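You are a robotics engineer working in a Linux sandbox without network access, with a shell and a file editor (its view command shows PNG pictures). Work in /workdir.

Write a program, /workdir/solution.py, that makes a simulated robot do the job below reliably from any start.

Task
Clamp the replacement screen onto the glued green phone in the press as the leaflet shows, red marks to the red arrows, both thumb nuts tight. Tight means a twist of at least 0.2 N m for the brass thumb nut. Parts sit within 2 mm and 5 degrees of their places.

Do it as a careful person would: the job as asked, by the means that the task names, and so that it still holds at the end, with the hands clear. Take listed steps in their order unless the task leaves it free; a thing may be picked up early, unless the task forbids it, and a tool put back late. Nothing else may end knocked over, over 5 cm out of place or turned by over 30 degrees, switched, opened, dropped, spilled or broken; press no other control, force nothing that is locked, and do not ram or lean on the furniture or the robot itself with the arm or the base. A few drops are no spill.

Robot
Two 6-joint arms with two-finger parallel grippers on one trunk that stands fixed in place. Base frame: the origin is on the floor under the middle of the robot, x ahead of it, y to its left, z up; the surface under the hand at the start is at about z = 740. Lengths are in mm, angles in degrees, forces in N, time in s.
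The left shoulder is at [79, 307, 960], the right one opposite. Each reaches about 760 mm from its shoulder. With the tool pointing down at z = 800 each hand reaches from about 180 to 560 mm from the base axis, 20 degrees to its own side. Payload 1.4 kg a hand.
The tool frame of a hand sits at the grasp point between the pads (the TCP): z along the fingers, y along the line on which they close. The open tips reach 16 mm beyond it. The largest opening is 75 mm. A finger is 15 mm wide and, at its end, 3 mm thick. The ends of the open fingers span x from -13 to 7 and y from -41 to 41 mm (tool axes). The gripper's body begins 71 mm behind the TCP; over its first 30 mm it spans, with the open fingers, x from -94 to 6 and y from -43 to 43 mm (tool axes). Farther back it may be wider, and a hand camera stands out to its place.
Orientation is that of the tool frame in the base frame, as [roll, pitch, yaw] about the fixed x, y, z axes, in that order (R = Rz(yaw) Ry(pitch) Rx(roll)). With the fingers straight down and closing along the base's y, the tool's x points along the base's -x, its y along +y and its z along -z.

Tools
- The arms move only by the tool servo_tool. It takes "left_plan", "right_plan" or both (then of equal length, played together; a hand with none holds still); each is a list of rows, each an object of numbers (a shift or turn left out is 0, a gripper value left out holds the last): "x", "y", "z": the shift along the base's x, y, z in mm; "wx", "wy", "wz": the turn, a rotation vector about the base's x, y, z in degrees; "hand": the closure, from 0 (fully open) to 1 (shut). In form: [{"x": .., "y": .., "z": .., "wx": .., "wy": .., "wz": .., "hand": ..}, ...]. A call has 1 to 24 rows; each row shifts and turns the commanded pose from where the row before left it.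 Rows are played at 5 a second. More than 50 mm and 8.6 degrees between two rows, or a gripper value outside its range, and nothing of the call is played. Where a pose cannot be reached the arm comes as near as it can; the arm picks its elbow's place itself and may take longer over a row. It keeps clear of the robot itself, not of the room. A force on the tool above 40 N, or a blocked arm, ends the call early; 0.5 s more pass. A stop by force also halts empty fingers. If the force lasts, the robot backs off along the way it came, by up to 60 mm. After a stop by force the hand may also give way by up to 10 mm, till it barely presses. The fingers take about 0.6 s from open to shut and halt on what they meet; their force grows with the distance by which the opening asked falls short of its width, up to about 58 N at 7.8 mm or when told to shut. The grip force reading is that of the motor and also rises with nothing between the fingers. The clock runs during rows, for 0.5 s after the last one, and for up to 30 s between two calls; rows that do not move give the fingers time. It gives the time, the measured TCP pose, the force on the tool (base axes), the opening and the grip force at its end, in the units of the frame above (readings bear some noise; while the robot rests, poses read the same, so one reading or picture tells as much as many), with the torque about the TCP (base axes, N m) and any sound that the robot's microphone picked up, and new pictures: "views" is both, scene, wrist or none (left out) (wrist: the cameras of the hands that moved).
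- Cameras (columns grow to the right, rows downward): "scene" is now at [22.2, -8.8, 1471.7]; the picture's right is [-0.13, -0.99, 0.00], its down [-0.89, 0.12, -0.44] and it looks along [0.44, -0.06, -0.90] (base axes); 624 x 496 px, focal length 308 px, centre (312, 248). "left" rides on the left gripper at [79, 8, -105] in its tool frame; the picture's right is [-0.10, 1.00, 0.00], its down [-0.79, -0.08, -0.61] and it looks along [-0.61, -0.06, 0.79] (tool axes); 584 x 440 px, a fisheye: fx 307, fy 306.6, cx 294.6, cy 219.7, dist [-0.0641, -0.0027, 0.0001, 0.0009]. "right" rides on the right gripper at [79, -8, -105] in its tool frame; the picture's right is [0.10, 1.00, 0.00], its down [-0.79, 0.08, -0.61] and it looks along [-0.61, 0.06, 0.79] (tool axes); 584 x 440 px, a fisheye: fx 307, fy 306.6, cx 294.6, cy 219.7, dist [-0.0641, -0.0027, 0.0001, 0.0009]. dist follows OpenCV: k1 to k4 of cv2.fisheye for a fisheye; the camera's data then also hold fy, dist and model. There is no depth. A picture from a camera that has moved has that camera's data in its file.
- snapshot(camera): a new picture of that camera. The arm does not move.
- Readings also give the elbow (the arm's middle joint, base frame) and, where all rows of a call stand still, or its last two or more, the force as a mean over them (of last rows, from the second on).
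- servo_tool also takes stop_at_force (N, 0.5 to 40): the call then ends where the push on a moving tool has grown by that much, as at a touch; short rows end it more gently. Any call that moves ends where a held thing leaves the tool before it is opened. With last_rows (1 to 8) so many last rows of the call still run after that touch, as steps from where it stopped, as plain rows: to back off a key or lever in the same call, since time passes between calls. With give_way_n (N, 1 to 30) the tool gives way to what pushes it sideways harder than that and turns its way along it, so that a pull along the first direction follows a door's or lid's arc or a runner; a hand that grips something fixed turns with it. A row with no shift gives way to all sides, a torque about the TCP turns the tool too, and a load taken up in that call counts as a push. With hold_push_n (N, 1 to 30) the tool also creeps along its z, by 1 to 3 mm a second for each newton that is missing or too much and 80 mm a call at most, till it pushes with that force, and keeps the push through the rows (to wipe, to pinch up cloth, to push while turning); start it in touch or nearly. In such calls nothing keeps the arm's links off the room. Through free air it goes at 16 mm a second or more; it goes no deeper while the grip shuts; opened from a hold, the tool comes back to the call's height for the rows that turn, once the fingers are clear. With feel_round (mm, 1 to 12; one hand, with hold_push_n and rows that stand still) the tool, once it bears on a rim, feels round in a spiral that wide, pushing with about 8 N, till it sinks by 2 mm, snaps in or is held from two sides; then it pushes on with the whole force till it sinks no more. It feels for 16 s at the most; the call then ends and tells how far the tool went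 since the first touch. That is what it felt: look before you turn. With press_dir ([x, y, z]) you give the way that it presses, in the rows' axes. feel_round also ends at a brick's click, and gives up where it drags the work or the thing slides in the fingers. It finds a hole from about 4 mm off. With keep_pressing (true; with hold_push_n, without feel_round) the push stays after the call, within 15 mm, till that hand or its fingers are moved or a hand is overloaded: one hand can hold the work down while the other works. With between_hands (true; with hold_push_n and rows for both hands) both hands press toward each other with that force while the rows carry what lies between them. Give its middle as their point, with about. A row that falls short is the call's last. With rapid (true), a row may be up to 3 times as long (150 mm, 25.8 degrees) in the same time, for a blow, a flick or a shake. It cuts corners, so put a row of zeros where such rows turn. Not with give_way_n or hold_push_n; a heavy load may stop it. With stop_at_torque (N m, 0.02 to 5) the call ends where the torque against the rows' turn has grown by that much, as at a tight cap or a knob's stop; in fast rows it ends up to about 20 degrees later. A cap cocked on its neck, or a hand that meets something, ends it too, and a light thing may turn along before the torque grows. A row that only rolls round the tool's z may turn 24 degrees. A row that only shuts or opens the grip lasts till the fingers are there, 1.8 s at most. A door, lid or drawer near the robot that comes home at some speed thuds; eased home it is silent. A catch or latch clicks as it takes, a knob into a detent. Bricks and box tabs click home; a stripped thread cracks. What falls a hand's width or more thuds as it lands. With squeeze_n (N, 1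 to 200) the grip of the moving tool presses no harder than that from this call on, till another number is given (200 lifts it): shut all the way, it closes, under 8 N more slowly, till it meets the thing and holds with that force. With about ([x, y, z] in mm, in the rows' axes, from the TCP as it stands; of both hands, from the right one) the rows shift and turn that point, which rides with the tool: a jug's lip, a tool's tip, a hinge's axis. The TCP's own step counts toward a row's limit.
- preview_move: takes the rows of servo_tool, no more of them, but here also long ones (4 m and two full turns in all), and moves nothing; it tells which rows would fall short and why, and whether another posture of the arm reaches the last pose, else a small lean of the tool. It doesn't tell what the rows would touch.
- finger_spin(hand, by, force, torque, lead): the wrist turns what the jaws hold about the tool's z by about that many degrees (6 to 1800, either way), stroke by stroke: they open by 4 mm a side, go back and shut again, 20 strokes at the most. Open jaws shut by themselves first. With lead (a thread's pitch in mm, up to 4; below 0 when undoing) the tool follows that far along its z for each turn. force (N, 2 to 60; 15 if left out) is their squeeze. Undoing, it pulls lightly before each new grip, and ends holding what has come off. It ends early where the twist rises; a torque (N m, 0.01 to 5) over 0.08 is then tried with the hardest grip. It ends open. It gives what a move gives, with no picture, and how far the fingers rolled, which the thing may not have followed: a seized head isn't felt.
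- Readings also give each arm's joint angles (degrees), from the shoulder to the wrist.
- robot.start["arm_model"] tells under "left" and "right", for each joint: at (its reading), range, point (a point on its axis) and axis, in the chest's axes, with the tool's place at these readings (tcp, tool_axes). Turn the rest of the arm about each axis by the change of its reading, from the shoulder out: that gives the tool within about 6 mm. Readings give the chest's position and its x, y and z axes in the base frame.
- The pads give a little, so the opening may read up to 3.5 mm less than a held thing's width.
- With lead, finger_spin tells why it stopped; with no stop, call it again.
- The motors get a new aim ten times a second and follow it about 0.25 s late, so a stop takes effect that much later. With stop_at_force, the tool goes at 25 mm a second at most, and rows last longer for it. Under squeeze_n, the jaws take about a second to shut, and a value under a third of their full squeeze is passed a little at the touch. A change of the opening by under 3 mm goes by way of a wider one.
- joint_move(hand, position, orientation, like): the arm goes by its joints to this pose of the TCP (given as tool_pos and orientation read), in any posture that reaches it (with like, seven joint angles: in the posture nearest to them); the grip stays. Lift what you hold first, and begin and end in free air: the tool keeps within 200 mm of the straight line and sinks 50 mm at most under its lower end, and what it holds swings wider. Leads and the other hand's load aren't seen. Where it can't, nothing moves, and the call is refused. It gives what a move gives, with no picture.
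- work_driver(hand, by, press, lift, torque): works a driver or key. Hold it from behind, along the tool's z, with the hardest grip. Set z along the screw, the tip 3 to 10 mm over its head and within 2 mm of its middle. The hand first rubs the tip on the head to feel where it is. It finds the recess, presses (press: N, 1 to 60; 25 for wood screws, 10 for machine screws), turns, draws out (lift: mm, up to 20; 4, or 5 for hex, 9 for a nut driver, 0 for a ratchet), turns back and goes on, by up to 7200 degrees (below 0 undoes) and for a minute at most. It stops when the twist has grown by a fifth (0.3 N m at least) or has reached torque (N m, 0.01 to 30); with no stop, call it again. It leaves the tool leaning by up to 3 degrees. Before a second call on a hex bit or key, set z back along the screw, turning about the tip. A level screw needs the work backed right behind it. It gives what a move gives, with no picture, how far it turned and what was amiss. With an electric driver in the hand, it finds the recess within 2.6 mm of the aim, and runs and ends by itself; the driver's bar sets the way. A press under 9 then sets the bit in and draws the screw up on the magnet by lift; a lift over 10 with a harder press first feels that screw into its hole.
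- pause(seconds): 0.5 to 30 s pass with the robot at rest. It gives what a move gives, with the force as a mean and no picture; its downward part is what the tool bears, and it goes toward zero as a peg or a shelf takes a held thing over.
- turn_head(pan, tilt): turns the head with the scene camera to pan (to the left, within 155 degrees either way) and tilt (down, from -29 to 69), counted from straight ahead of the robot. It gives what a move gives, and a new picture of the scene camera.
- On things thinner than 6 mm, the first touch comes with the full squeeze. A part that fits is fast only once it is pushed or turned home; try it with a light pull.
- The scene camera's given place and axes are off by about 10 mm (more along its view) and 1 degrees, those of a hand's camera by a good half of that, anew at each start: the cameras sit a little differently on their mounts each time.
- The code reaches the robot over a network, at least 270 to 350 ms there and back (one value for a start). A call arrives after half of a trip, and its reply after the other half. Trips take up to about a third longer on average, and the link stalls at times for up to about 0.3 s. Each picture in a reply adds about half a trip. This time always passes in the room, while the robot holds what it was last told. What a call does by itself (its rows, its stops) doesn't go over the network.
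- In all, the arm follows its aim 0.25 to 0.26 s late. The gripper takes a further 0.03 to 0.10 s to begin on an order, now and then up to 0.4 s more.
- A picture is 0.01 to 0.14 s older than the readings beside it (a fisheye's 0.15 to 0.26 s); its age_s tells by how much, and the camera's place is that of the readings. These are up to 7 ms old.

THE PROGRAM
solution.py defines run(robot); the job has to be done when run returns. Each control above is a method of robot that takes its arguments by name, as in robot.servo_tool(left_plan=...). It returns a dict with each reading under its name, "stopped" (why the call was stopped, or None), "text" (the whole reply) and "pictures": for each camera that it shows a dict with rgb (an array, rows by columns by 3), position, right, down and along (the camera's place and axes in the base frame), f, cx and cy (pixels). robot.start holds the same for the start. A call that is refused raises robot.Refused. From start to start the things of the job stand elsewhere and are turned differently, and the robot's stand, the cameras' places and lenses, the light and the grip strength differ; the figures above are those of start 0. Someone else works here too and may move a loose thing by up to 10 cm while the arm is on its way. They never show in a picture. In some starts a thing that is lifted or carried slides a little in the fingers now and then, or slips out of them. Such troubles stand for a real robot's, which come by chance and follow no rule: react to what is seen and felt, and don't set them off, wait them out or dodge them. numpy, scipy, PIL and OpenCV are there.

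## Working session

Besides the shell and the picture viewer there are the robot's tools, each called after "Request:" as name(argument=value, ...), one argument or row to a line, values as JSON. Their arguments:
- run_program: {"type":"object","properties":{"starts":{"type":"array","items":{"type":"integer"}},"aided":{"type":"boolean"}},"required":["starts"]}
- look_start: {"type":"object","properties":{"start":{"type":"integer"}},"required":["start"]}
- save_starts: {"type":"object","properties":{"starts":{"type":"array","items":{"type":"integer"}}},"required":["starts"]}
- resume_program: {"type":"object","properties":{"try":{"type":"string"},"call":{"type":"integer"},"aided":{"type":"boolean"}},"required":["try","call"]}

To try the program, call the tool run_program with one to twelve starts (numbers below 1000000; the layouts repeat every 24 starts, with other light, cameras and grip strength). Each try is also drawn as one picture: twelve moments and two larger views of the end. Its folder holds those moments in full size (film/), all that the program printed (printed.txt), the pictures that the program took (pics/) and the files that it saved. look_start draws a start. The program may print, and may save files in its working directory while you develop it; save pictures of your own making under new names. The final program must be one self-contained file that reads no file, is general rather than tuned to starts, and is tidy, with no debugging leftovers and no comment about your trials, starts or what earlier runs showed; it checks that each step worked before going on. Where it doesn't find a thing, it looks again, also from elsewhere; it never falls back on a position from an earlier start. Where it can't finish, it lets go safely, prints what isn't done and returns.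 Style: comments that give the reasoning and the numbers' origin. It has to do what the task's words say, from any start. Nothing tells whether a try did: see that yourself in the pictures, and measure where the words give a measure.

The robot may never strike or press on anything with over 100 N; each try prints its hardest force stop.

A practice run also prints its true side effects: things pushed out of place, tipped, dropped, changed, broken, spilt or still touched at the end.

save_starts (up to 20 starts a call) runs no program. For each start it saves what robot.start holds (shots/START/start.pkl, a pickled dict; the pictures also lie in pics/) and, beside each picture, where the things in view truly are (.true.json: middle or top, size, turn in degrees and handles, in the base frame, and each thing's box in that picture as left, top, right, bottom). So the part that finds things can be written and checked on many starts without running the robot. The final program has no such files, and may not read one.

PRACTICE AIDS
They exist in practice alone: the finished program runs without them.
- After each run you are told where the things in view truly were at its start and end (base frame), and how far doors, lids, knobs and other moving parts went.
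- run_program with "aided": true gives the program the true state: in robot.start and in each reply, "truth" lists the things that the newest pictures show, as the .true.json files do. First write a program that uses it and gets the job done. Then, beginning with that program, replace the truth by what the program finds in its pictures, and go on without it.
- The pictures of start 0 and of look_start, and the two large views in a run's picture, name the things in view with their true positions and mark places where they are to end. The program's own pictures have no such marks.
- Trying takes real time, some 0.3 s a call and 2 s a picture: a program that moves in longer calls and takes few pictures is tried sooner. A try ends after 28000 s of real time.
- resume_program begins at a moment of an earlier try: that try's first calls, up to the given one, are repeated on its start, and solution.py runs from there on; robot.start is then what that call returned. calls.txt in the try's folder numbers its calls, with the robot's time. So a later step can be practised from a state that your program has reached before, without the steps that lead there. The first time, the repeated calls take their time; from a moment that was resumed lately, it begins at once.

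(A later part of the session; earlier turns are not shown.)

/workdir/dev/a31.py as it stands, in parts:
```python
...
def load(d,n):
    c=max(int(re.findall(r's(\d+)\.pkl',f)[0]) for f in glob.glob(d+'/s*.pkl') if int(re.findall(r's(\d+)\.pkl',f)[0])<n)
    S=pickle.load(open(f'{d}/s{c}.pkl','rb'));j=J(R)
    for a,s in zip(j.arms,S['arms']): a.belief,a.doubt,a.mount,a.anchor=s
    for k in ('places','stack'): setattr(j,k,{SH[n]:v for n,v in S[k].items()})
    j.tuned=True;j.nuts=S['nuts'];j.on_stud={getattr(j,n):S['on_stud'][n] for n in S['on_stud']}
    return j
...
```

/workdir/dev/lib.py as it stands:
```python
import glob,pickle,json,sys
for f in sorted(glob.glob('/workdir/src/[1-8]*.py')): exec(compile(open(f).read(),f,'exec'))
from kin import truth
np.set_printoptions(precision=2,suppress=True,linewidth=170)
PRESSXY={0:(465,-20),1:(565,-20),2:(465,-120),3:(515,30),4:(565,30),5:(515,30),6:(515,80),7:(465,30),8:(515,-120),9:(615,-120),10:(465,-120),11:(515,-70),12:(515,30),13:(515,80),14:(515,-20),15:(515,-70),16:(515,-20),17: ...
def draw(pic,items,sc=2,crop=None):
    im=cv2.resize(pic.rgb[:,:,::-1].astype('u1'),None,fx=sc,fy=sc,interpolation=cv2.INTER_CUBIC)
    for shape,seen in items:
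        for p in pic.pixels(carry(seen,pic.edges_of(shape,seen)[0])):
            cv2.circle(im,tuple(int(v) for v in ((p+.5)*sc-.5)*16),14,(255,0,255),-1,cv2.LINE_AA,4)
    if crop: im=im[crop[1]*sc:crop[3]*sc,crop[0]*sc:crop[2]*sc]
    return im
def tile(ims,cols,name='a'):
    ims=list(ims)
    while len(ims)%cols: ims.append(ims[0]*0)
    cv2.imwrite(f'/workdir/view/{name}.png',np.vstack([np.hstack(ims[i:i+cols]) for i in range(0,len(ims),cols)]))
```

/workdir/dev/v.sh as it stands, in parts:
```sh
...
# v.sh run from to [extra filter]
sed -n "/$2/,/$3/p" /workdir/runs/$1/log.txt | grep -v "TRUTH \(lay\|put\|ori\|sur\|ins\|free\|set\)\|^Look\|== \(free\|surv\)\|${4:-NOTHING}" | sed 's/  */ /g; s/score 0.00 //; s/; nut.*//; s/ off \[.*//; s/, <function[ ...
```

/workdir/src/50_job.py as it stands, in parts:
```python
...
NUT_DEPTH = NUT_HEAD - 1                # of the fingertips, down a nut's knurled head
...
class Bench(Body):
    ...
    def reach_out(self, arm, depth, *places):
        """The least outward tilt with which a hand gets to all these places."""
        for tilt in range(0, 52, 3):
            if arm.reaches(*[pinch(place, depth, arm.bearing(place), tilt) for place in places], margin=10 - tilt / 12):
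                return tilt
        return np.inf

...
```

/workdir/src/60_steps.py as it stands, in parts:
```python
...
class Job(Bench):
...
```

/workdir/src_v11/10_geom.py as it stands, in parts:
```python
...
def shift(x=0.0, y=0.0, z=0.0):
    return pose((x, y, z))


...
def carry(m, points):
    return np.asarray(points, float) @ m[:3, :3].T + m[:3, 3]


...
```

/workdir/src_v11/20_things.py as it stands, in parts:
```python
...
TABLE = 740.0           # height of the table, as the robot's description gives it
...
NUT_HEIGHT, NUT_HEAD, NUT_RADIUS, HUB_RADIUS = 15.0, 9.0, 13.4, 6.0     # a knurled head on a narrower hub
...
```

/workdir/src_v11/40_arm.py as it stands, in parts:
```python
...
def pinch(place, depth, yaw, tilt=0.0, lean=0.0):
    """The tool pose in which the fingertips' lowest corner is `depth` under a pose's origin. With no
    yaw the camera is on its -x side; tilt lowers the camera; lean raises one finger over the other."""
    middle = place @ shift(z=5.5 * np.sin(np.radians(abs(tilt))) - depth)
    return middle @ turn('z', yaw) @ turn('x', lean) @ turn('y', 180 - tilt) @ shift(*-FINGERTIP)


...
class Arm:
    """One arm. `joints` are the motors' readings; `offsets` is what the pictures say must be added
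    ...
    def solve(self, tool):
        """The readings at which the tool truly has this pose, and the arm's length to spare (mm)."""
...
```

Request:
run_program(
  starts=[143,144,145,146,147,148,149,150,151,152,153,154],
)

```text
start 143: the program ran to its end; ended at 1473 s after 704 calls; force stops 0; side effects: none; picture: runs/073_start143/film.png
truly, at the start (base frame, mm): glued green phone middle [482.0, 300.0, 757.0], turned -77.0 degrees; replacement screen middle [575.0, 322.0, 754.0], turned -77.0 degrees; yellow rubber pad middle [534.0, -311.0, 756.0], turned -97.0 degrees; blue pressure plate middle [622.0, -322.0, 757.0], turned -97.0 degrees; brass thumb nut middle [376.0, 46.0, 747.0], turned 161.0 degrees; brass thumb nut middle [401.0, -122.0, 747.0], turned 78.0 degrees; black press board middle [538.0, -312.0, 747.0], turned -97.0 degrees; screen press base middle [565.0, 30.0, 765.0], turned -90.0 degrees; grey screen board middle [527.0, 311.0, 746.0], turned -77.0 degrees
truly, at the end (base frame, mm): glued green phone middle [554.0, 28.0, 758.0], turned -89.0 degrees; replacement screen middle [554.0, 28.0, 760.0], turned -89.0 degrees; yellow rubber pad middle [554.0, 28.0, 764.0], turned -89.0 degrees; blue pressure plate middle [553.0, 27.0, 771.0], turned -89.0 degrees; brass thumb nut middle [552.0, 105.0, 783.0], turned 119.0 degrees; brass thumb nut middle [555.0, -51.0, 783.0], turned 24.0 degrees; black press board middle [522.0, -317.0, 747.0], turned -97.0 degrees; grey screen board middle [527.0, 311.0, 746.0], turned -77.0 degrees
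Looking again, since the black board is not where it was expected.
Looking again, since a move ended early (stopped in row 11 (right hand): the held thing left the tool; the commanded pose is now the measured one).
Looking again, since a move ended early (stopped in row 13 (left hand): the held thing left the tool; the commanded pose is now the measured one).
Looking again, since a nut had to be turned over.
The screen is clamped onto the phone and both nuts are tight.

start 144: the program ran to its end; ended at 878 s after 427 calls; force stops 0; side effects: none; picture: runs/073_start144/film.png
truly, at the start (base frame, mm): glued green phone middle [439.0, 298.0, 757.0], turned -120.0 degrees; replacement screen middle [522.0, 250.0, 754.0], turned -120.0 degrees; yellow rubber pad middle [415.0, -297.0, 756.0], turned -68.0 degrees; blue pressure plate middle [496.0, -263.0, 757.0], turned -68.0 degrees; brass thumb nut middle [411.0, -393.0, 753.0], turned 101.0 degrees; brass thumb nut middle [365.0, -57.0, 747.0], turned -20.0 degrees; grey screen board middle [479.0, 275.0, 746.0], turned -120.0 degrees; black press board middle [418.0, -295.0, 747.0], turned -68.0 degrees
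truly, at the end (base frame, mm): glued green phone middle [451.0, -14.0, 758.0], turned -89.0 degrees; replacement screen middle [451.0, -14.0, 760.0], turned -90.0 degrees; yellow rubber pad middle [451.0, -13.0, 764.0], turned -89.0 degrees; blue pressure plate middle [451.0, -14.0, 771.0], turned -89.0 degrees; brass thumb nut middle [451.0, 64.0, 783.0], turned 114.0 degrees; brass thumb nut middle [452.0, -92.0, 783.0], turned -85.0 degrees; black press board middle [418.0, -295.0, 747.0], turned -68.0 degrees; grey screen board middle [479.0, 275.0, 746.0], turned -120.0 degrees
The screen is clamped onto the phone and both nuts are tight.

start 145: the program ran to its end; ended at 1169 s after 529 calls; force stops 0; side effects: none; picture: runs/073_start145/film.png
truly, at the start (base frame, mm): glued green phone middle [486.0, 288.0, 757.0], turned -70.0 degrees; replacement screen middle [576.0, 322.0, 754.0], turned -70.0 degrees; yellow rubber pad middle [572.0, -336.0, 756.0], turned -100.0 degrees; blue pressure plate middle [659.0, -350.0, 757.0], turned -100.0 degrees; brass thumb nut middle [399.0, -197.0, 747.0], turned -81.0 degrees; brass thumb nut middle [382.0, -411.0, 747.0], turned 89.0 degrees; screen press base middle [565.0, -20.0, 765.0], turned -90.0 degrees; grey screen board middle [529.0, 304.0, 746.0], turned -70.0 degrees; black press board middle [576.0, -336.0, 747.0], turned -100.0 degrees
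truly, at the end (base frame, mm): glued green phone middle [545.0, -19.0, 758.0], turned -90.0 degrees; replacement screen middle [545.0, -19.0, 760.0], turned -90.0 degrees; yellow rubber pad middle [545.0, -19.0, 764.0], turned -90.0 degrees; blue pressure plate middle [545.0, -20.0, 771.0], turned -90.0 degrees; brass thumb nut middle [545.0, 59.0, 783.0], turned -114.0 degrees; brass thumb nut middle [545.0, -97.0, 783.0], turned 82.0 degrees; grey screen board middle [529.0, 304.0, 746.0], turned -70.0 degrees; black press board middle [560.0, -332.0, 747.0], turned -100.0 degrees
Looking again, since a move ended early (stopped in row 15 (right hand): the held thing left the tool; the commanded pose is now the measured one).
The screen is clamped onto the phone and both nuts are tight.

start 146: the program ran to its end; ended at 954 s after 415 calls; force stops 0; side effects: none; picture: runs/073_start146/film.png
truly, at the start (base frame, mm): glued green phone middle [450.0, 147.0, 757.0], turned -79.0 degrees; replacement screen middle [544.0, 165.0, 754.0], turned -79.0 degrees; yellow rubber pad middle [399.0, -442.0, 756.0], turned -101.0 degrees; blue pressure plate middle [485.0, -459.0, 757.0], turned -101.0 degrees; brass thumb nut middle [369.0, -33.0, 747.0], turned 141.0 degrees; brass thumb nut middle [585.0, -456.0, 747.0], turned -159.0 degrees; black press board middle [403.0, -443.0, 747.0], turned -101.0 degrees; grey screen board middle [495.0, 155.0, 746.0], turned -79.0 degrees
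truly, at the end (base frame, mm): glued green phone middle [445.0, -106.0, 758.0], turned -91.0 degrees; replacement screen middle [445.0, -106.0, 760.0], turned -91.0 degrees; yellow rubber pad middle [445.0, -106.0, 764.0], turned -91.0 degrees; blue pressure plate middle [446.0, -107.0, 771.0], turned -91.0 degrees; brass thumb nut middle [445.0, -184.0, 783.0], turned 77.0 degrees; brass thumb nut middle [446.0, -28.0, 783.0], turned -145.0 degrees; black press board middle [403.0, -443.0, 747.0], turned -101.0 degrees; grey screen board middle [495.0, 155.0, 746.0], turned -79.0 degrees; screen press base middle [445.0, -106.0, 765.0], turned -91.0 degrees
The screen is clamped onto the phone and both nuts are tight.

start 147: the program ran to its end; ended at 991 s after 463 calls; force stops 0; side effects: none; picture: runs/073_start147/film.png
truly, at the start (base frame, mm): glued green phone middle [517.0, 293.0, 757.0], turned -72.0 degrees; replacement screen middle [608.0, 323.0, 754.0], turned -72.0 degrees; yellow rubber pad middle [504.0, -297.0, 756.0], turned -78.0 degrees; blue pressure plate middle [590.0, -279.0, 757.0], turned -78.0 degrees; brass thumb nut middle [327.0, 9.0, 747.0], turned 137.0 degrees; brass thumb nut middle [655.0, -24.0, 747.0], turned -43.0 degrees; screen press base middle [515.0, 30.0, 765.0], turned -90.0 degrees; grey screen board middle [561.0, 307.0, 746.0], turned -72.0 degrees; black press board middle [508.0, -296.0, 747.0], turned -78.0 degrees
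truly, at the end (base frame, mm): glued green phone middle [496.0, 23.0, 758.0], turned -91.0 degrees; replacement screen middle [496.0, 23.0, 760.0], turned -92.0 degrees; yellow rubber pad middle [496.0, 23.0, 764.0], turned -91.0 degrees; blue pressure plate middle [495.0, 23.0, 771.0], turned -91.0 degrees; brass thumb nut middle [494.0, -55.0, 783.0], turned 71.0 degrees; brass thumb nut middle [497.0, 101.0, 783.0], turned -76.0 degrees; black press board middle [493.0, -304.0, 747.0], turned -78.0 degrees; grey screen board middle [533.0, 306.0, 746.0], turned -71.0 degrees
The screen is clamped onto the phone and both nuts are tight.

start 148: the program ran to its end; ended at 1061 s after 476 calls; force stops 0; side effects: none; picture: runs/073_start148/film.png
truly, at the start (base frame, mm): glued green phone middle [446.0, 310.0, 757.0], turned -75.0 degrees; replacement screen middle [539.0, 335.0, 754.0], turned -75.0 degrees; yellow rubber pad middle [489.0, -268.0, 756.0], turned -82.0 degrees; blue pressure plate middle [577.0, -255.0, 757.0], turned -82.0 degrees; brass thumb nut middle [387.0, -101.0, 747.0], turned -45.0 degrees; brass thumb nut middle [445.0, 79.0, 747.0], turned -19.0 degrees; screen press base middle [565.0, 30.0, 765.0], turned -90.0 degrees; grey screen board middle [490.0, 322.0, 746.0], turned -75.0 degrees; black press board middle [493.0, -267.0, 747.0], turned -82.0 degrees
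truly, at the end (base frame, mm): glued green phone middle [553.0, 31.0, 758.0], turned -90.0 degrees; replacement screen middle [553.0, 31.0, 760.0], turned -90.0 degrees; yellow rubber pad middle [553.0, 30.0, 764.0], turned -90.0 degrees; blue pressure plate middle [553.0, 30.0, 771.0], turned -90.0 degrees; brass thumb nut middle [554.0, -47.0, 783.0], turned -94.0 degrees; brass thumb nut middle [553.0, 109.0, 783.0], turned -74.0 degrees; grey screen board middle [490.0, 322.0, 746.0], turned -75.0 degrees; black press board middle [496.0, -262.0, 747.0], turned -83.0 degrees
Looking again, since a move ended early (stopped in row 18 (left hand): the held thing left the tool; the commanded pose is now the measured one).
Looking again, since a move ended early (stopped in row 12 (right hand): the held thing left the tool; the commanded pose is now the measured one).
The screen is clamped onto the phone and both nuts are tight.

start 149: the program ran to its end; ended at 1385 s after 670 calls; force stops 0; side effects: none; picture: runs/073_start149/film.png
truly, at the start (base frame, mm): glued green phone middle [493.0, 303.0, 757.0], turned -121.0 degrees; replacement screen middle [575.0, 253.0, 754.0], turned -121.0 degrees; yellow rubber pad middle [536.0, -227.0, 756.0], turned -84.0 degrees; blue pressure plate middle [624.0, -218.0, 757.0], turned -84.0 degrees; brass thumb nut middle [364.0, -331.0, 747.0], turned -52.0 degrees; brass thumb nut middle [367.0, -156.0, 747.0], turned 17.0 degrees; screen press base middle [515.0, 30.0, 765.0], turned -90.0 degrees; grey screen board middle [533.0, 279.0, 746.0], turned -121.0 degrees
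truly, at the end (base frame, mm): glued green phone middle [492.0, 26.0, 758.0], turned -90.0 degrees; replacement screen middle [492.0, 26.0, 760.0], turned -90.0 degrees; yellow rubber pad middle [494.0, 27.0, 764.0], turned -90.0 degrees; blue pressure plate middle [493.0, 26.0, 771.0], turned -90.0 degrees; brass thumb nut middle [493.0, -52.0, 783.0], turned -66.0 degrees; brass thumb nut middle [493.0, 104.0, 783.0], turned -12.0 degrees; grey screen board middle [533.0, 279.0, 746.0], turned -121.0 degrees; black press board middle [527.0, -238.0, 747.0], turned -83.0 degrees
Looking again, since a move ended early (stopped in row 1 (right hand): the held thing left the tool; the commanded pose is now the measured one).
Looking again, since the pad has been shifted.
Looking again, since a move ended early (stopped in row 17 (right hand): the held thing left the tool; the commanded pose is now the measured one).
The screen is clamped onto the phone and both nuts are tight.

start 150: the program ran to its end; ended at 1170 s after 533 calls; force stops 0; side effects: none; picture: runs/073_start150/film.png
truly, at the start (base frame, mm): glued green phone middle [376.0, 351.0, 757.0], turned -86.0 degrees; replacement screen middle [472.0, 357.0, 754.0], turned -86.0 degrees; yellow rubber pad middle [549.0, -232.0, 756.0], turned -87.0 degrees; blue pressure plate middle [636.0, -227.0, 757.0], turned -87.0 degrees; brass thumb nut middle [616.0, 117.0, 747.0], turned -88.0 degrees; brass thumb nut middle [399.0, 80.0, 747.0], turned 22.0 degrees; grey screen board middle [422.0, 354.0, 746.0], turned -86.0 degrees; screen press base middle [515.0, 80.0, 765.0], turned -90.0 degrees; black press board middle [553.0, -232.0, 747.0], turned -87.0 degrees
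truly, at the end (base frame, mm): glued green phone middle [504.0, 62.0, 758.0], turned -92.0 degrees; replacement screen middle [505.0, 62.0, 760.0], turned -92.0 degrees; yellow rubber pad middle [505.0, 63.0, 764.0], turned -92.0 degrees; blue pressure plate middle [504.0, 62.0, 771.0], turned -92.0 degrees; brass thumb nut middle [507.0, 140.0, 783.0], turned -143.0 degrees; brass thumb nut middle [502.0, -16.0, 783.0], turned -129.0 degrees; grey screen board middle [422.0, 354.0, 746.0], turned -86.0 degrees; black press board middle [535.0, -235.0, 747.0], turned -87.0 degrees
The screen is clamped onto the phone and both nuts are tight.

start 151: the program ran to its end; ended at 1473 s after 646 calls; force stops 0; side effects: none; picture: runs/073_start151/film.png
truly, at the start (base frame, mm): glued green phone middle [398.0, 274.0, 757.0], turned -83.0 degrees; replacement screen middle [493.0, 285.0, 754.0], turned -83.0 degrees; yellow rubber pad middle [377.0, -193.0, 756.0], turned -89.0 degrees; blue pressure plate middle [465.0, -192.0, 757.0], turned -89.0 degrees; brass thumb nut middle [319.0, 104.0, 747.0], turned -78.0 degrees; brass thumb nut middle [545.0, -358.0, 747.0], turned 98.0 degrees; grey screen board middle [443.0, 279.0, 746.0], turned -83.0 degrees; screen press base middle [465.0, 30.0, 765.0], turned -90.0 degrees; black press board middle [381.0, -193.0, 747.0], turned -89.0 degrees
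truly, at the end (base frame, mm): glued green phone middle [444.0, 35.0, 758.0], turned -89.0 degrees; replacement screen middle [444.0, 35.0, 760.0], turned -89.0 degrees; yellow rubber pad middle [444.0, 35.0, 764.0], turned -89.0 degrees; blue pressure plate middle [443.0, 34.0, 771.0], turned -89.0 degrees; brass thumb nut middle [445.0, -44.0, 783.0], turned -151.0 degrees; brass thumb nut middle [442.0, 112.0, 783.0], turned 0.0 degrees; grey screen board middle [443.0, 279.0, 746.0], turned -83.0 degrees; black press board middle [381.0, -193.0, 747.0], turned -89.0 degrees
Looking again, since a move ended early (stopped in row 18 (right hand): the held thing left the tool; the commanded pose is now the measured one).
Looking again, since a move ended early (stopped in row 17 (right hand): the held thing left the tool; the commanded pose is now the measured one).
Looking again, since a move ended early (stopped in row 6 (right hand): the held thing left the tool; the commanded pose is now the measured one).
Looking again, since a move ended early (stopped in row 16 (right hand): the held thing left the tool; the commanded pose is now the measured one).
Looking again, since a move ended early (stopped in row 13 (right hand): the held thing left the tool; the commanded pose is now the measured one).
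Looking again, since a nut had to be tipped off its rim.
The screen is clamped onto the phone and both nuts are tight.

start 152: the program ran to its end; ended at 928 s after 456 calls; force stops 0; side effects: none; picture: runs/073_start152/film.png
truly, at the start (base frame, mm): glued green phone middle [461.0, 229.0, 757.0], turned -125.0 degrees; replacement screen middle [539.0, 173.0, 754.0], turned -125.0 degrees; yellow rubber pad middle [450.0, -442.0, 756.0], turned -82.0 degrees; blue pressure plate middle [538.0, -430.0, 757.0], turned -82.0 degrees; brass thumb nut middle [335.0, -89.0, 747.0], turned -75.0 degrees; brass thumb nut middle [632.0, -384.0, 747.0], turned -91.0 degrees; black press board middle [454.0, -441.0, 747.0], turned -82.0 degrees; grey screen board middle [498.0, 202.0, 746.0], turned -125.0 degrees; screen press base middle [515.0, -120.0, 765.0], turned -90.0 degrees
truly, at the end (base frame, mm): glued green phone middle [507.0, -101.0, 758.0], turned -87.0 degrees; replacement screen middle [507.0, -101.0, 760.0], turned -87.0 degrees; yellow rubber pad middle [508.0, -101.0, 764.0], turned -87.0 degrees; blue pressure plate middle [508.0, -101.0, 771.0], turned -87.0 degrees; brass thumb nut middle [511.0, -179.0, 783.0], turned -135.0 degrees; brass thumb nut middle [503.0, -23.0, 783.0], turned -82.0 degrees; black press board middle [454.0, -441.0, 747.0], turned -82.0 degrees; grey screen board middle [498.0, 202.0, 746.0], turned -125.0 degrees
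The screen is clamped onto the phone and both nuts are tight.

start 153: the program ran to its end; ended at 1162 s after 511 calls; force stops 0; side effects: none; picture: runs/073_start153/film.png
truly, at the start (base frame, mm): glued green phone middle [501.0, 179.0, 757.0], turned -68.0 degrees; replacement screen middle [590.0, 214.0, 754.0], turned -68.0 degrees; yellow rubber pad middle [569.0, -376.0, 756.0], turned -97.0 degrees; blue pressure plate middle [657.0, -386.0, 757.0], turned -97.0 degrees; brass thumb nut middle [459.0, -157.0, 747.0], turned 43.0 degrees; brass thumb nut middle [529.0, -463.0, 753.0], turned -40.0 degrees; black press board middle [573.0, -376.0, 747.0], turned -97.0 degrees; grey screen board middle [544.0, 196.0, 746.0], turned -68.0 degrees; screen press base middle [615.0, -120.0, 765.0], turned -90.0 degrees
truly, at the end (base frame, mm): glued green phone middle [597.0, -106.0, 758.0], turned -92.0 degrees; replacement screen middle [597.0, -106.0, 760.0], turned -92.0 degrees; yellow rubber pad middle [597.0, -105.0, 764.0], turned -91.0 degrees; blue pressure plate middle [597.0, -106.0, 771.0], turned -91.0 degrees; brass thumb nut middle [595.0, -183.0, 783.0], turned 10.0 degrees; brass thumb nut middle [599.0, -27.0, 783.0], turned -22.0 degrees; black press board middle [560.0, -374.0, 747.0], turned -96.0 degrees; grey screen board middle [544.0, 196.0, 746.0], turned -68.0 degrees
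Looking again, since the black board is not where it was expected.
The screen is clamped onto the phone and both nuts are tight.

start 154: the program ran to its end; ended at 1091 s after 457 calls; force stops 0; side effects: none; picture: runs/073_start154/film.png
truly, at the start (base frame, mm): glued green phone middle [435.0, 142.0, 757.0], turned -86.0 degrees; replacement screen middle [531.0, 149.0, 754.0], turned -86.0 degrees; yellow rubber pad middle [429.0, -425.0, 756.0], turned -90.0 degrees; blue pressure plate middle [517.0, -425.0, 757.0], turned -90.0 degrees; brass thumb nut middle [266.0, -356.0, 747.0], turned 10.0 degrees; brass thumb nut middle [755.0, -369.0, 747.0], turned 40.0 degrees; grey screen board middle [481.0, 145.0, 746.0], turned -86.0 degrees; black press board middle [433.0, -425.0, 747.0], turned -90.0 degrees
truly, at the end (base frame, mm): glued green phone middle [404.0, -72.0, 758.0], turned -89.0 degrees; replacement screen middle [404.0, -72.0, 760.0], turned -89.0 degrees; yellow rubber pad middle [404.0, -73.0, 764.0], turned -89.0 degrees; blue pressure plate middle [403.0, -73.0, 771.0], turned -89.0 degrees; brass thumb nut middle [405.0, -150.0, 789.0], turned 52.0 degrees; brass thumb nut middle [755.0, -369.0, 747.0], turned 40.0 degrees; black press board middle [433.0, -425.0, 747.0], turned -90.0 degrees; grey screen board middle [481.0, 145.0, 746.0], turned -86.0 degrees; screen press base middle [404.0, -72.0, 765.0], turned -89.0 degrees
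Looking again, since what lies at [ 795. -374.] is out of reach.
Looking again, since what lies at [ 792. -375.] is out of reach.
Looking again, since what lies at [ 795. -369.] is out of reach.
Looking again, since what lies at [ 794. -374.] is out of reach.
Looking again, since what lies at [ 792. -375.] is out of reach.
Looking again, since what lies at [ 795. -369.] is out of reach.
Looking again, since what lies at [ 793. -373.] is out of reach.
Looking again, since what lies at [ 792. -376.] is out of reach.
Looking again, since what lies at [ 795. -369.] is out of reach.
Looking again, since what lies at [ 794. -375.] is out of reach.
Looking again, since what lies at [ 792. -375.] is out of reach.
Looking again, since what lies at [ 795. -370.] is out of reach.
Looking again, since what lies at [ 794. -374.] is out of reach.
Looking again, since what lies at [ 792. -375.] is out of reach.
Looking again, since what lies at [ 795. -371.] is out of reach.
Looking again, since what lies at [ 794. -373.] is out of reach.
Looking again, since what lies at [ 792. -375.] is out of reach.
Looking again, since what lies at [ 795. -369.] is out of reach.
Looking again, since what lies at [ 793. -373.] is out of reach.
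Looking again, since what lies at [ 792. -377.] is out of reach.
Looking again, since what lies at [ 795. -369.] is out of reach.
Looking again, since what lies at [ 795. -374.] is out of reach.
Looking again, since what lies at [ 790. -377.] is out of reach.
Looking again, since what lies at [ 795. -370.] is out of reach.
Looking again, since what lies at [ 794. -374.] is out of reach.
Not done: the left stud has no nut; the nuts are not tight.
```

```bash
cd /workdir && cat > dev/a81.py <<'E'
import sys;sys.path.insert(0,'/workdir/dev')
from lib import *
st=pickle.load(open('/workdir/shots/10/start.pkl','rb'))
a=Arm('right',st);j=Job.__new__(Job)
for away in range(660,740,5):
    p=shift(60+away,-300,TABLE+NUT_HEIGHT);t=j.reach_out(a,NUT_DEPTH,p)
    print(away,t,[ (tt,round(a.solve(pinch(p,NUT_DEPTH,0,tt))[1]),round(carry(pinch(p,NUT_DEPTH,0,tt),(100,0,-95))[2]-TABLE)) for tt in (45,51,54,57,60)])
E
python dev/a81.py; for f in runs/*_start{10,34,58,82,106,130}/log.txt; do grep -H "== pick_nut.*\[7[0-9][0-9]" -A3 $f | sed 's/  */ /g; s/score 0.00 //; s/runs.//; s/.log.txt//' | cut -c1-200; done; for r in 10 34 58; do python -c "
import pickle;s=pickle.load(open('/workdir/shots/$r/start.pkl','rb'));print(s['chest position'])"; done
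```

```text
660 42 [(45, 25, 19), (51, 46, 4), (54, 56, -4), (57, 65, -11), (60, 73, -19)]
665 45 [(45, 20, 19), (51, 41, 4), (54, 51, -4), (57, 60, -11), (60, 68, -19)]
670 45 [(45, 15, 19), (51, 36, 4), (54, 46, -4), (57, 55, -11), (60, 63, -19)]
675 48 [(45, 10, 19), (51, 31, 4), (54, 41, -4), (57, 50, -11), (60, 58, -19)]
680 48 [(45, 5, 19), (51, 26, 4), (54, 36, -4), (57, 45, -11), (60, 53, -19)]
685 48 [(45, 0, 19), (51, 21, 4), (54, 31, -4), (57, 40, -11), (60, 48, -19)]
690 51 [(45, -5, 19), (51, 16, 4), (54, 26, -4), (57, 35, -11), (60, 43, -19)]
695 51 [(45, -10, 19), (51, 11, 4), (54, 21, -4), (57, 30, -11), (60, 38, -19)]
700 inf [(45, -15, 19), (51, 6, 4), (54, 16, -4), (57, 25, -11), (60, 33, -19)]
705 inf [(45, -20, 19), (51, 1, 4), (54, 11, -4), (57, 20, -11), (60, 28, -19)]
710 inf [(45, -25, 19), (51, -4, 4), (54, 6, -4), (57, 15, -11), (60, 23, -19)]
715 inf [(45, -30, 19), (51, -9, 4), (54, 1, -4), (57, 10, -11), (60, 18, -19)]
720 inf [(45, -35, 19), (51, -14, 4), (54, -4, -4), (57, 5, -11), (60, 13, -19)]
725 inf [(45, -40, 19), (51, -19, 4), (54, -9, -4), (57, 0, -11), (60, 8, -19)]
730 inf [(45, -45, 19), (51, -24, 4), (54, -14, -4), (57, -5, -11), (60, 4, -19)]
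735 inf [(45, -50, 19), (51, -29, 4), (54, -19, -4), (57, -10, -11), (60, -1, -19)]
035_start10:== pick_nut ['right', [767.0, -345.0, 755.0], 0] call 655 t 1213.3
035_start10- see#657 r nut share 0.87 hits 30 at [ 763.05 -359.09 754.94 -0. 0.05 3.99] vs guess [ -4.42 -13.82 -0.06 -0. 0.05 0. ] off [ 0.05 0.04 0.76 2.85 1.34 -0.54]
035_start10- see#659 r nut share 0.00 hits 0 at [ 763.72 -361.53 755. -0. -0. -3.19] vs guess [ 0.8 -2.4 -0. 0. 0. 0. ] off [ 0.05 0.04 0.76 2.85 1.34 -0.54]
035_start10- TRUTH pick_nut phone 404,-73,758 -90 t0; screen 404,-72,760 -90 t0; pad 404,-73,764 -90 t0; plate 404,-72,771 -89 t0; nut 405,-150,789 51 t0; nut 755,-369,747 40 t0; carton 810,-650,770 -
--
035_start10:== pick_nut ['right', [762.0, -344.0, 755.0], 0] call 667 t 1238.6
035_start10- !call 668 servo_tool None ['stops so far: 1, the hardest at 40 N']
035_start10- see#669 r nut share 0.94 hits 33 at [ 767.51 -358.3 754.94 -0. 0.06 -2.51] vs guess [ 6.15 -14.55 -0.06 -0. 0.06 0. ] off [ 0.05 0.04 0.76 2.85 1.34 -0.54]
035_start10- !call 670 servo_tool None ['stops so far: 1, the hardest at 40 N']
039_start10:== pick_nut ['right', [770.0, -348.0, 755.0], 0] call 265 t 523.5
039_start10- see#267 r nut share 0.96 hits 34 at [ 764.16 -353.4 757.1 -0.02 -0.11 -10.06] vs guess [-4.31 -6.25 2.1 -0.01 -0.11 -0. ] off [ 0.7 -0.27 1.01 2.45 1.94 0.62]
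039_start10- see#269 r nut share 0.90 hits 32 at [ 762.51 -353.06 757.93 -0. -0.18 -3.59] vs guess [-1.67 0.24 2.93 0.01 -0.18 -0. ] off [ 0.7 -0.27 1.01 2.45 1.94 0.62]
039_start10- settle in 1 calls, to call 270 [-0.48 0.19 0.39 0.17 0.19 -0.29]
047_start58:== pick_nut ['right', [770.0, -358.0, 755.0], 0, 8.0] call 226 t 447.8
047_start58- see#228 r nut share 0.93 hits 33 at [ 765.1 -365.78 756.5 -0.02 -0.09 -11.98] vs guess [-2.8 -8.03 1.5 -0.01 -0.09 -0. ] off [ 0.03 -0.22 0.93 2.78 1.65 0.29]
047_start58- see#230 r nut share 0.92 hits 33 at [ 764.71 -365.59 756.66 0. -0.15 -6.17] vs guess [-0.4 0.15 1.66 0.01 -0.15 -0. ] off [ 0.03 -0.22 0.93 2.78 1.65 0.29]
047_start58- nudge [ 0.25 0.3 2.83 0.03 -0.08 -0.14] [-6.51 76.62 42.74 6.02 -1.4 -0. ] [-0.3 0.78 -0.3 -0.4 -0.63 -0.64] -0.19
054_start82:== pick_nut ['right', [739.0, -366.0, 755.0], 0, 8.0] call 223 t 413.8
054_start82- see#225 r nut share 0.11 hits 4 at [ 731.97 -394.29 754.88 0. 0. -0.84] vs guess [ -7.11 -28.4 -0.12 0. 0. 0. ] off [ 0.19 -0.62 1.6 2.44 1.76 0.29]
054_start82- TRUTH pick_nut phone 396,-80,758 -89 t0; screen 395,-81,760 -89 t0; pad 395,-80,764 -89 t0; plate 395,-81,771 -89 t0; nut 396,-158,789 52 t0; nut 830,-376,747 40 t0; carton 810,-650,770 -
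054_start82- TRUTH shelve_nut phone 396,-80,758 -89 t0; screen 395,-81,760 -89 t0; pad 395,-80,764 -89 t0; plate 395,-81,771 -89 t0; nut 396,-158,789 52 t0; nut 830,-376,747 40 t0; carton 810,-650,770
--
054_start82:== pick_nut ['left', [786.0, 488.0, 755.0], 0, 8.0] call 231 t 444.6
054_start82- TRUTH pick_nut phone 396,-80,758 -89 t0; screen 395,-81,760 -89 t0; pad 395,-80,764 -89 t0; plate 395,-81,771 -89 t0; nut 396,-158,789 52 t0; nut 830,-376,747 40 t0; base 395,-80,765 -89 
054_start82- TRUTH shelve_nut phone 396,-80,758 -89 t0; screen 395,-81,760 -89 t0; pad 395,-80,764 -89 t0; plate 395,-81,771 -89 t0; nut 396,-158,789 52 t0; nut 830,-376,747 40 t0; base 395,-80,765 -8
054_start82- TRUTH put_nut_on phone 396,-80,758 -89 t0; screen 395,-81,760 -89 t0; pad 395,-80,764 -89 t0; plate 395,-81,771 -89 t0; nut 396,-158,789 52 t0; nut 830,-376,747 40 t0; base 395,-80,765 -8
--
054_start82:== pick_nut ['left', [792.0, 444.0, 755.0], 0, 8.0] call 245 t 502.9
054_start82- TRUTH pick_nut phone 396,-80,758 -89 t0; screen 395,-81,760 -89 t0; pad 395,-80,764 -89 t0; plate 395,-81,771 -89 t0; nut 396,-158,789 52 t0; nut 830,-376,747 40 t0; base 395,-80,765 -89 
054_start82- TRUTH shelve_nut phone 396,-80,758 -89 t0; screen 395,-81,760 -89 t0; pad 395,-80,764 -89 t0; plate 395,-81,771 -89 t0; nut 396,-158,789 52 t0; nut 830,-376,747 40 t0; base 395,-80,765 -8
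054_start82- TRUTH put_nut_on phone 396,-80,758 -89 t0; screen 395,-81,760 -89 t0; pad 395,-80,764 -89 t0; plate 395,-81,771 -89 t0; nut 396,-158,789 52 t0; nut 830,-376,747 40 t0; base 395,-80,765 -8
--
054_start82:== pick_nut ['left', [786.0, 445.0, 755.0], 0, 8.0] call 252 t 532.9
054_start82- TRUTH pick_nut phone 396,-80,758 -89 t0; screen 395,-81,760 -89 t0; pad 395,-80,764 -89 t0; plate 395,-81,771 -89 t0; nut 396,-158,789 52 t0; nut 830,-376,747 40 t0; base 395,-80,765 -89 
054_start82- TRUTH shelve_nut phone 396,-80,758 -89 t0; screen 395,-81,760 -89 t0; pad 395,-80,764 -89 t0; plate 395,-81,771 -89 t0; nut 396,-158,789 52 t0; nut 830,-376,747 40 t0; base 395,-80,765 -8
054_start82- TRUTH put_nut_on phone 396,-80,758 -89 t0; screen 395,-81,760 -89 t0; pad 395,-80,764 -89 t0; plate 395,-81,771 -89 t0; nut 396,-158,789 52 t0; nut 830,-376,747 40 t0; base 395,-80,765 -8
--
054_start82:== pick_nut ['left', [783.0, 486.0, 755.0], 0, 8.0] call 266 t 591.9
054_start82- TRUTH pick_nut phone 396,-80,758 -89 t0; screen 395,-81,760 -89 t0; pad 395,-80,764 -89 t0; plate 395,-81,771 -89 t0; nut 396,-158,789 52 t0; nut 830,-376,747 40 t0; base 395,-80,765 -89 
054_start82- TRUTH shelve_nut phone 396,-80,758 -89 t0; screen 395,-81,760 -89 t0; pad 395,-80,764 -89 t0; plate 395,-81,771 -89 t0; nut 396,-158,789 52 t0; nut 830,-376,747 40 t0; base 395,-80,765 -8
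054_start82- TRUTH put_nut_on phone 396,-80,758 -89 t0; screen 395,-81,760 -89 t0; pad 395,-80,764 -89 t0; plate 395,-81,771 -89 t0; nut 396,-158,789 52 t0; nut 830,-376,747 40 t0; base 395,-80,765 -8
--
054_start82:== pick_nut ['left', [786.0, 445.0, 755.0], 0, 8.0] call 273 t 621.1
054_start82- TRUTH pick_nut phone 396,-80,758 -89 t0; screen 395,-81,760 -89 t0; pad 395,-80,764 -89 t0; plate 395,-81,771 -89 t0; nut 396,-158,789 52 t0; nut 830,-376,747 40 t0; base 395,-80,765 -89 
054_start82- TRUTH shelve_nut phone 396,-80,758 -89 t0; screen 395,-81,760 -89 t0; pad 395,-80,764 -89 t0; plate 395,-81,771 -89 t0; nut 396,-158,789 52 t0; nut 830,-376,747 40 t0; base 395,-80,765 -8
054_start82- TRUTH put_nut_on phone 396,-80,758 -89 t0; screen 395,-81,760 -89 t0; pad 395,-80,764 -89 t0; plate 395,-81,771 -89 t0; nut 396,-158,789 52 t0; nut 830,-376,747 40 t0; base 395,-80,765 -8
--
054_start82:== pick_nut ['left', [783.0, 485.0, 755.0], 0, 8.0] call 287 t 676.7
054_start82- TRUTH pick_nut phone 396,-80,758 -89 t0; screen 395,-81,760 -89 t0; pad 395,-80,764 -89 t0; plate 395,-81,771 -89 t0; nut 396,-158,789 52 t0; nut 830,-376,747 40 t0; base 395,-80,765 -89 
054_start82- TRUTH shelve_nut phone 396,-80,758 -89 t0; screen 395,-81,760 -89 t0; pad 395,-80,764 -89 t0; plate 395,-81,771 -89 t0; nut 396,-158,789 52 t0; nut 830,-376,747 40 t0; base 395,-80,765 -8
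054_start82- TRUTH put_nut_on phone 396,-80,758 -89 t0; screen 395,-81,760 -89 t0; pad 395,-80,764 -89 t0; plate 395,-81,771 -89 t0; nut 396,-158,789 52 t0; nut 830,-376,747 40 t0; base 395,-80,765 -8
--
054_start82:== pick_nut ['left', [794.0, 445.0, 755.0], 0, 8.0] call 294 t 704.0
054_start82- TRUTH pick_nut phone 396,-80,758 -89 t0; screen 395,-81,760 -89 t0; pad 395,-80,764 -89 t0; plate 395,-81,771 -89 t0; nut 396,-158,789 52 t0; nut 830,-376,747 40 t0; base 395,-80,765 -89 
054_start82- TRUTH shelve_nut phone 396,-80,758 -89 t0; screen 395,-81,760 -89 t0; pad 395,-80,764 -89 t0; plate 395,-81,771 -89 t0; nut 396,-158,789 52 t0; nut 830,-376,747 40 t0; base 395,-80,765 -8
054_start82- TRUTH put_nut_on phone 396,-80,758 -89 t0; screen 395,-81,760 -89 t0; pad 395,-80,764 -89 t0; plate 395,-81,771 -89 t0; nut 396,-158,789 52 t0; nut 830,-376,747 40 t0; base 395,-80,765 -8
--
054_start82:== pick_nut ['left', [784.0, 484.0, 755.0], 0, 8.0] call 308 t 763.4
054_start82- TRUTH pick_nut phone 396,-80,758 -89 t0; screen 395,-81,760 -89 t0; pad 395,-80,764 -89 t0; plate 395,-81,771 -89 t0; nut 396,-158,789 52 t0; nut 830,-376,747 40 t0; base 395,-80,765 -89 
054_start82- TRUTH shelve_nut phone 396,-80,758 -89 t0; screen 395,-81,760 -89 t0; pad 395,-80,764 -89 t0; plate 395,-81,771 -89 t0; nut 396,-158,789 52 t0; nut 830,-376,747 40 t0; base 395,-80,765 -8
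054_start82- TRUTH put_nut_on phone 396,-80,758 -89 t0; screen 395,-81,760 -89 t0; pad 395,-80,764 -89 t0; plate 395,-81,771 -89 t0; nut 396,-158,789 52 t0; nut 830,-376,747 40 t0; base 395,-80,765 -8
--
054_start82:== pick_nut ['left', [792.0, 446.0, 755.0], 0, 8.0] call 315 t 792.7
054_start82- TRUTH pick_nut phone 396,-80,758 -89 t0; screen 395,-81,760 -89 t0; pad 395,-80,764 -89 t0; plate 395,-81,771 -89 t0; nut 396,-158,789 52 t0; nut 830,-376,747 40 t0; base 395,-80,765 -89 
054_start82- TRUTH shelve_nut phone 396,-80,758 -89 t0; screen 395,-81,760 -89 t0; pad 395,-80,764 -89 t0; plate 395,-81,771 -89 t0; nut 396,-158,789 52 t0; nut 830,-376,747 40 t0; base 395,-80,765 -8
054_start82- TRUTH put_nut_on phone 396,-80,758 -89 t0; screen 395,-81,760 -89 t0; pad 395,-80,764 -89 t0; plate 395,-81,771 -89 t0; nut 396,-158,789 52 t0; nut 830,-376,747 40 t0; base 395,-80,765 -8
--
054_start82:== pick_nut ['left', [787.0, 485.0, 755.0], 0, 8.0] call 329 t 849.9
054_start82- TRUTH pick_nut phone 396,-80,758 -89 t0; screen 395,-81,760 -89 t0; pad 395,-80,764 -89 t0; plate 395,-81,771 -89 t0; nut 396,-158,789 52 t0; nut 830,-376,747 40 t0; base 395,-80,765 -89 
054_start82- TRUTH shelve_nut phone 396,-80,758 -89 t0; screen 395,-81,760 -89 t0; pad 395,-80,764 -89 t0; plate 395,-81,771 -89 t0; nut 396,-158,789 52 t0; nut 830,-376,747 40 t0; base 395,-80,765 -8
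054_start82- TRUTH put_nut_on phone 396,-80,758 -89 t0; screen 395,-81,760 -89 t0; pad 395,-80,764 -89 t0; plate 395,-81,771 -89 t0; nut 396,-158,789 52 t0; nut 830,-376,747 40 t0; base 395,-80,765 -8
--
054_start82:== pick_nut ['left', [794.0, 444.0, 755.0], 0, 8.0] call 336 t 880.0
054_start82- TRUTH pick_nut phone 396,-80,758 -89 t0; screen 395,-81,760 -89 t0; pad 395,-80,764 -89 t0; plate 395,-81,771 -89 t0; nut 396,-158,789 52 t0; nut 830,-376,747 40 t0; base 395,-80,765 -89 
054_start82- TRUTH shelve_nut phone 396,-80,758 -89 t0; screen 395,-81,760 -89 t0; pad 395,-80,764 -89 t0; plate 395,-81,771 -89 t0; nut 396,-158,789 52 t0; nut 830,-376,747 40 t0; base 395,-80,765 -8
054_start82- TRUTH put_nut_on phone 396,-80,758 -89 t0; screen 395,-81,760 -89 t0; pad 395,-80,764 -89 t0; plate 395,-81,771 -89 t0; nut 396,-158,789 52 t0; nut 830,-376,747 40 t0; base 395,-80,765 -8
--
054_start82:== pick_nut ['left', [789.0, 488.0, 755.0], 0, 8.0] call 357 t 970.5
054_start82- TRUTH pick_nut phone 396,-80,758 -89 t0; screen 395,-81,760 -89 t0; pad 395,-80,764 -89 t0; plate 395,-81,771 -89 t0; nut 396,-158,789 52 t0; nut 830,-376,747 40 t0; base 395,-80,765 -89 
054_start82- TRUTH shelve_nut phone 396,-80,758 -89 t0; screen 395,-81,760 -89 t0; pad 395,-80,764 -89 t0; plate 395,-81,771 -89 t0; nut 396,-158,789 52 t0; nut 830,-376,747 40 t0; base 395,-80,765 -8
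054_start82- TRUTH put_nut_on phone 396,-80,758 -89 t0; screen 395,-81,760 -89 t0; pad 395,-80,764 -89 t0; plate 395,-81,771 -89 t0; nut 396,-158,789 52 t0; nut 830,-376,747 40 t0; base 395,-80,765 -8
--
054_start82:== pick_nut ['left', [795.0, 441.0, 755.0], 0, 8.0] call 364 t 1000.0
054_start82- TRUTH pick_nut phone 396,-80,758 -89 t0; screen 395,-81,760 -89 t0; pad 395,-80,764 -89 t0; plate 395,-81,771 -89 t0; nut 396,-158,789 52 t0; nut 830,-376,747 40 t0; base 395,-80,765 -89 
054_start82- TRUTH shelve_nut phone 396,-80,758 -89 t0; screen 395,-81,760 -89 t0; pad 395,-80,764 -89 t0; plate 395,-81,771 -89 t0; nut 396,-158,789 52 t0; nut 830,-376,747 40 t0; base 395,-80,765 -8
054_start82- TRUTH put_nut_on phone 396,-80,758 -89 t0; screen 395,-81,760 -89 t0; pad 395,-80,764 -89 t0; plate 395,-81,771 -89 t0; nut 396,-158,789 52 t0; nut 830,-376,747 40 t0; base 395,-80,765 -8
--
054_start82:== pick_nut ['left', [789.0, 486.0, 755.0], 0, 8.0] call 378 t 1059.3
054_start82- TRUTH pick_nut phone 396,-80,758 -89 t0; screen 395,-81,760 -89 t0; pad 395,-80,764 -89 t0; plate 395,-81,771 -89 t0; nut 396,-158,789 52 t0; nut 830,-376,747 40 t0; base 395,-80,765 -89 
054_start82- TRUTH shelve_nut phone 396,-80,758 -89 t0; screen 395,-81,760 -89 t0; pad 395,-80,764 -89 t0; plate 395,-81,771 -89 t0; nut 396,-158,789 52 t0; nut 830,-376,747 40 t0; base 395,-80,765 -8
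054_start82- TRUTH put_nut_on phone 396,-80,758 -89 t0; screen 395,-81,760 -89 t0; pad 395,-80,764 -89 t0; plate 395,-81,771 -89 t0; nut 396,-158,789 52 t0; nut 830,-376,747 40 t0; base 395,-80,765 -8
--
054_start82:== pick_nut ['left', [788.0, 442.0, 755.0], 0, 8.0] call 385 t 1090.5
054_start82- TRUTH pick_nut phone 396,-80,758 -89 t0; screen 395,-81,760 -89 t0; pad 395,-80,764 -89 t0; plate 395,-81,771 -89 t0; nut 396,-158,789 52 t0; nut 830,-376,747 40 t0; base 395,-80,765 -89 
054_start82- TRUTH shelve_nut phone 396,-80,758 -89 t0; screen 395,-81,760 -89 t0; pad 395,-80,764 -89 t0; plate 395,-81,771 -89 t0; nut 396,-158,789 52 t0; nut 830,-376,747 40 t0; base 395,-80,765 -8
054_start82- TRUTH put_nut_on phone 396,-80,758 -89 t0; screen 395,-81,760 -89 t0; pad 395,-80,764 -89 t0; plate 395,-81,771 -89 t0; nut 396,-158,789 52 t0; nut 830,-376,747 40 t0; base 395,-80,765 -8
--
054_start82:== pick_nut ['left', [785.0, 485.0, 755.0], 0, 8.0] call 392 t 1119.2
054_start82- TRUTH pick_nut phone 396,-80,758 -89 t0; screen 395,-81,760 -89 t0; pad 395,-80,764 -89 t0; plate 395,-81,771 -89 t0; nut 396,-158,789 52 t0; nut 830,-376,747 40 t0; base 395,-80,765 -89 
054_start82- TRUTH shelve_nut phone 396,-80,758 -89 t0; screen 395,-81,760 -89 t0; pad 395,-80,764 -89 t0; plate 395,-81,771 -89 t0; nut 396,-158,789 52 t0; nut 830,-376,747 40 t0; base 395,-80,765 -8
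054_start82- TRUTH put_nut_on phone 396,-80,758 -89 t0; screen 395,-81,760 -89 t0; pad 395,-80,764 -89 t0; plate 395,-81,771 -89 t0; nut 396,-158,789 52 t0; nut 830,-376,747 40 t0; base 395,-80,765 -8
057_start106:== pick_nut ['right', [740.0, -363.0, 755.0], 0, 8.0] call 232 t 471.8
057_start106- see#234 r nut share 1.00 hits 36 at [ 746.8 -367.91 756.93 -0.01 -0.1 -5.15] vs guess [ 7.71 -4.24 1.93 -0.01 -0.1 -0. ] off [ 0.04 -0.4 1.31 2.45 1.72 0.09]
057_start106- see#236 r nut share 0.97 hits 35 at [ 743.51 -367.1 757.26 -0.03 -0.14 -4.91] vs guess [-3.34 0.53 2.26 -0.03 -0.14 -0. ] off [ 0.04 -0.4 1.31 2.45 1.72 0.09]
057_start106- nudge [-0.09 0.69 0.11 -0.07 0.05 0. ] [-6.48 77.52 41.24 6.97 -1.51 -0.1 ] [ 0.03 0.9 -0.3 -0.69 0.17 0.36] -0.44
[0.1, -0.2, 959.9]grep: runs/*_start34/log.txt: No such file or directory
grep: runs/*_start130/log.txt: No such file or directory
Traceback (most recent call last):
  File "<string>", line 2, in <module>
    import pickle;s=pickle.load(open('/workdir/shots/34/start.pkl','rb'));print(s['chest position'])
                                ~~~~^^^^^^^^^^^^^^^^^^^^^^^^^^^^^^^^^^^^
FileNotFoundError: [Errno 2] No such file or directory: '/workdir/shots/34/start.pkl'
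Traceback (most recent call last):
  File "<string>", line 2, in <module>
    import pickle;s=pickle.load(open('/workdir/shots/58/start.pkl','rb'));print(s['chest position'])
                                ~~~~^^^^^^^^^^^^^^^^^^^^^^^^^^^^^^^^^^^^
FileNotFoundError: [Errno 2] No such file or directory: '/workdir/shots/58/start.pkl'
```

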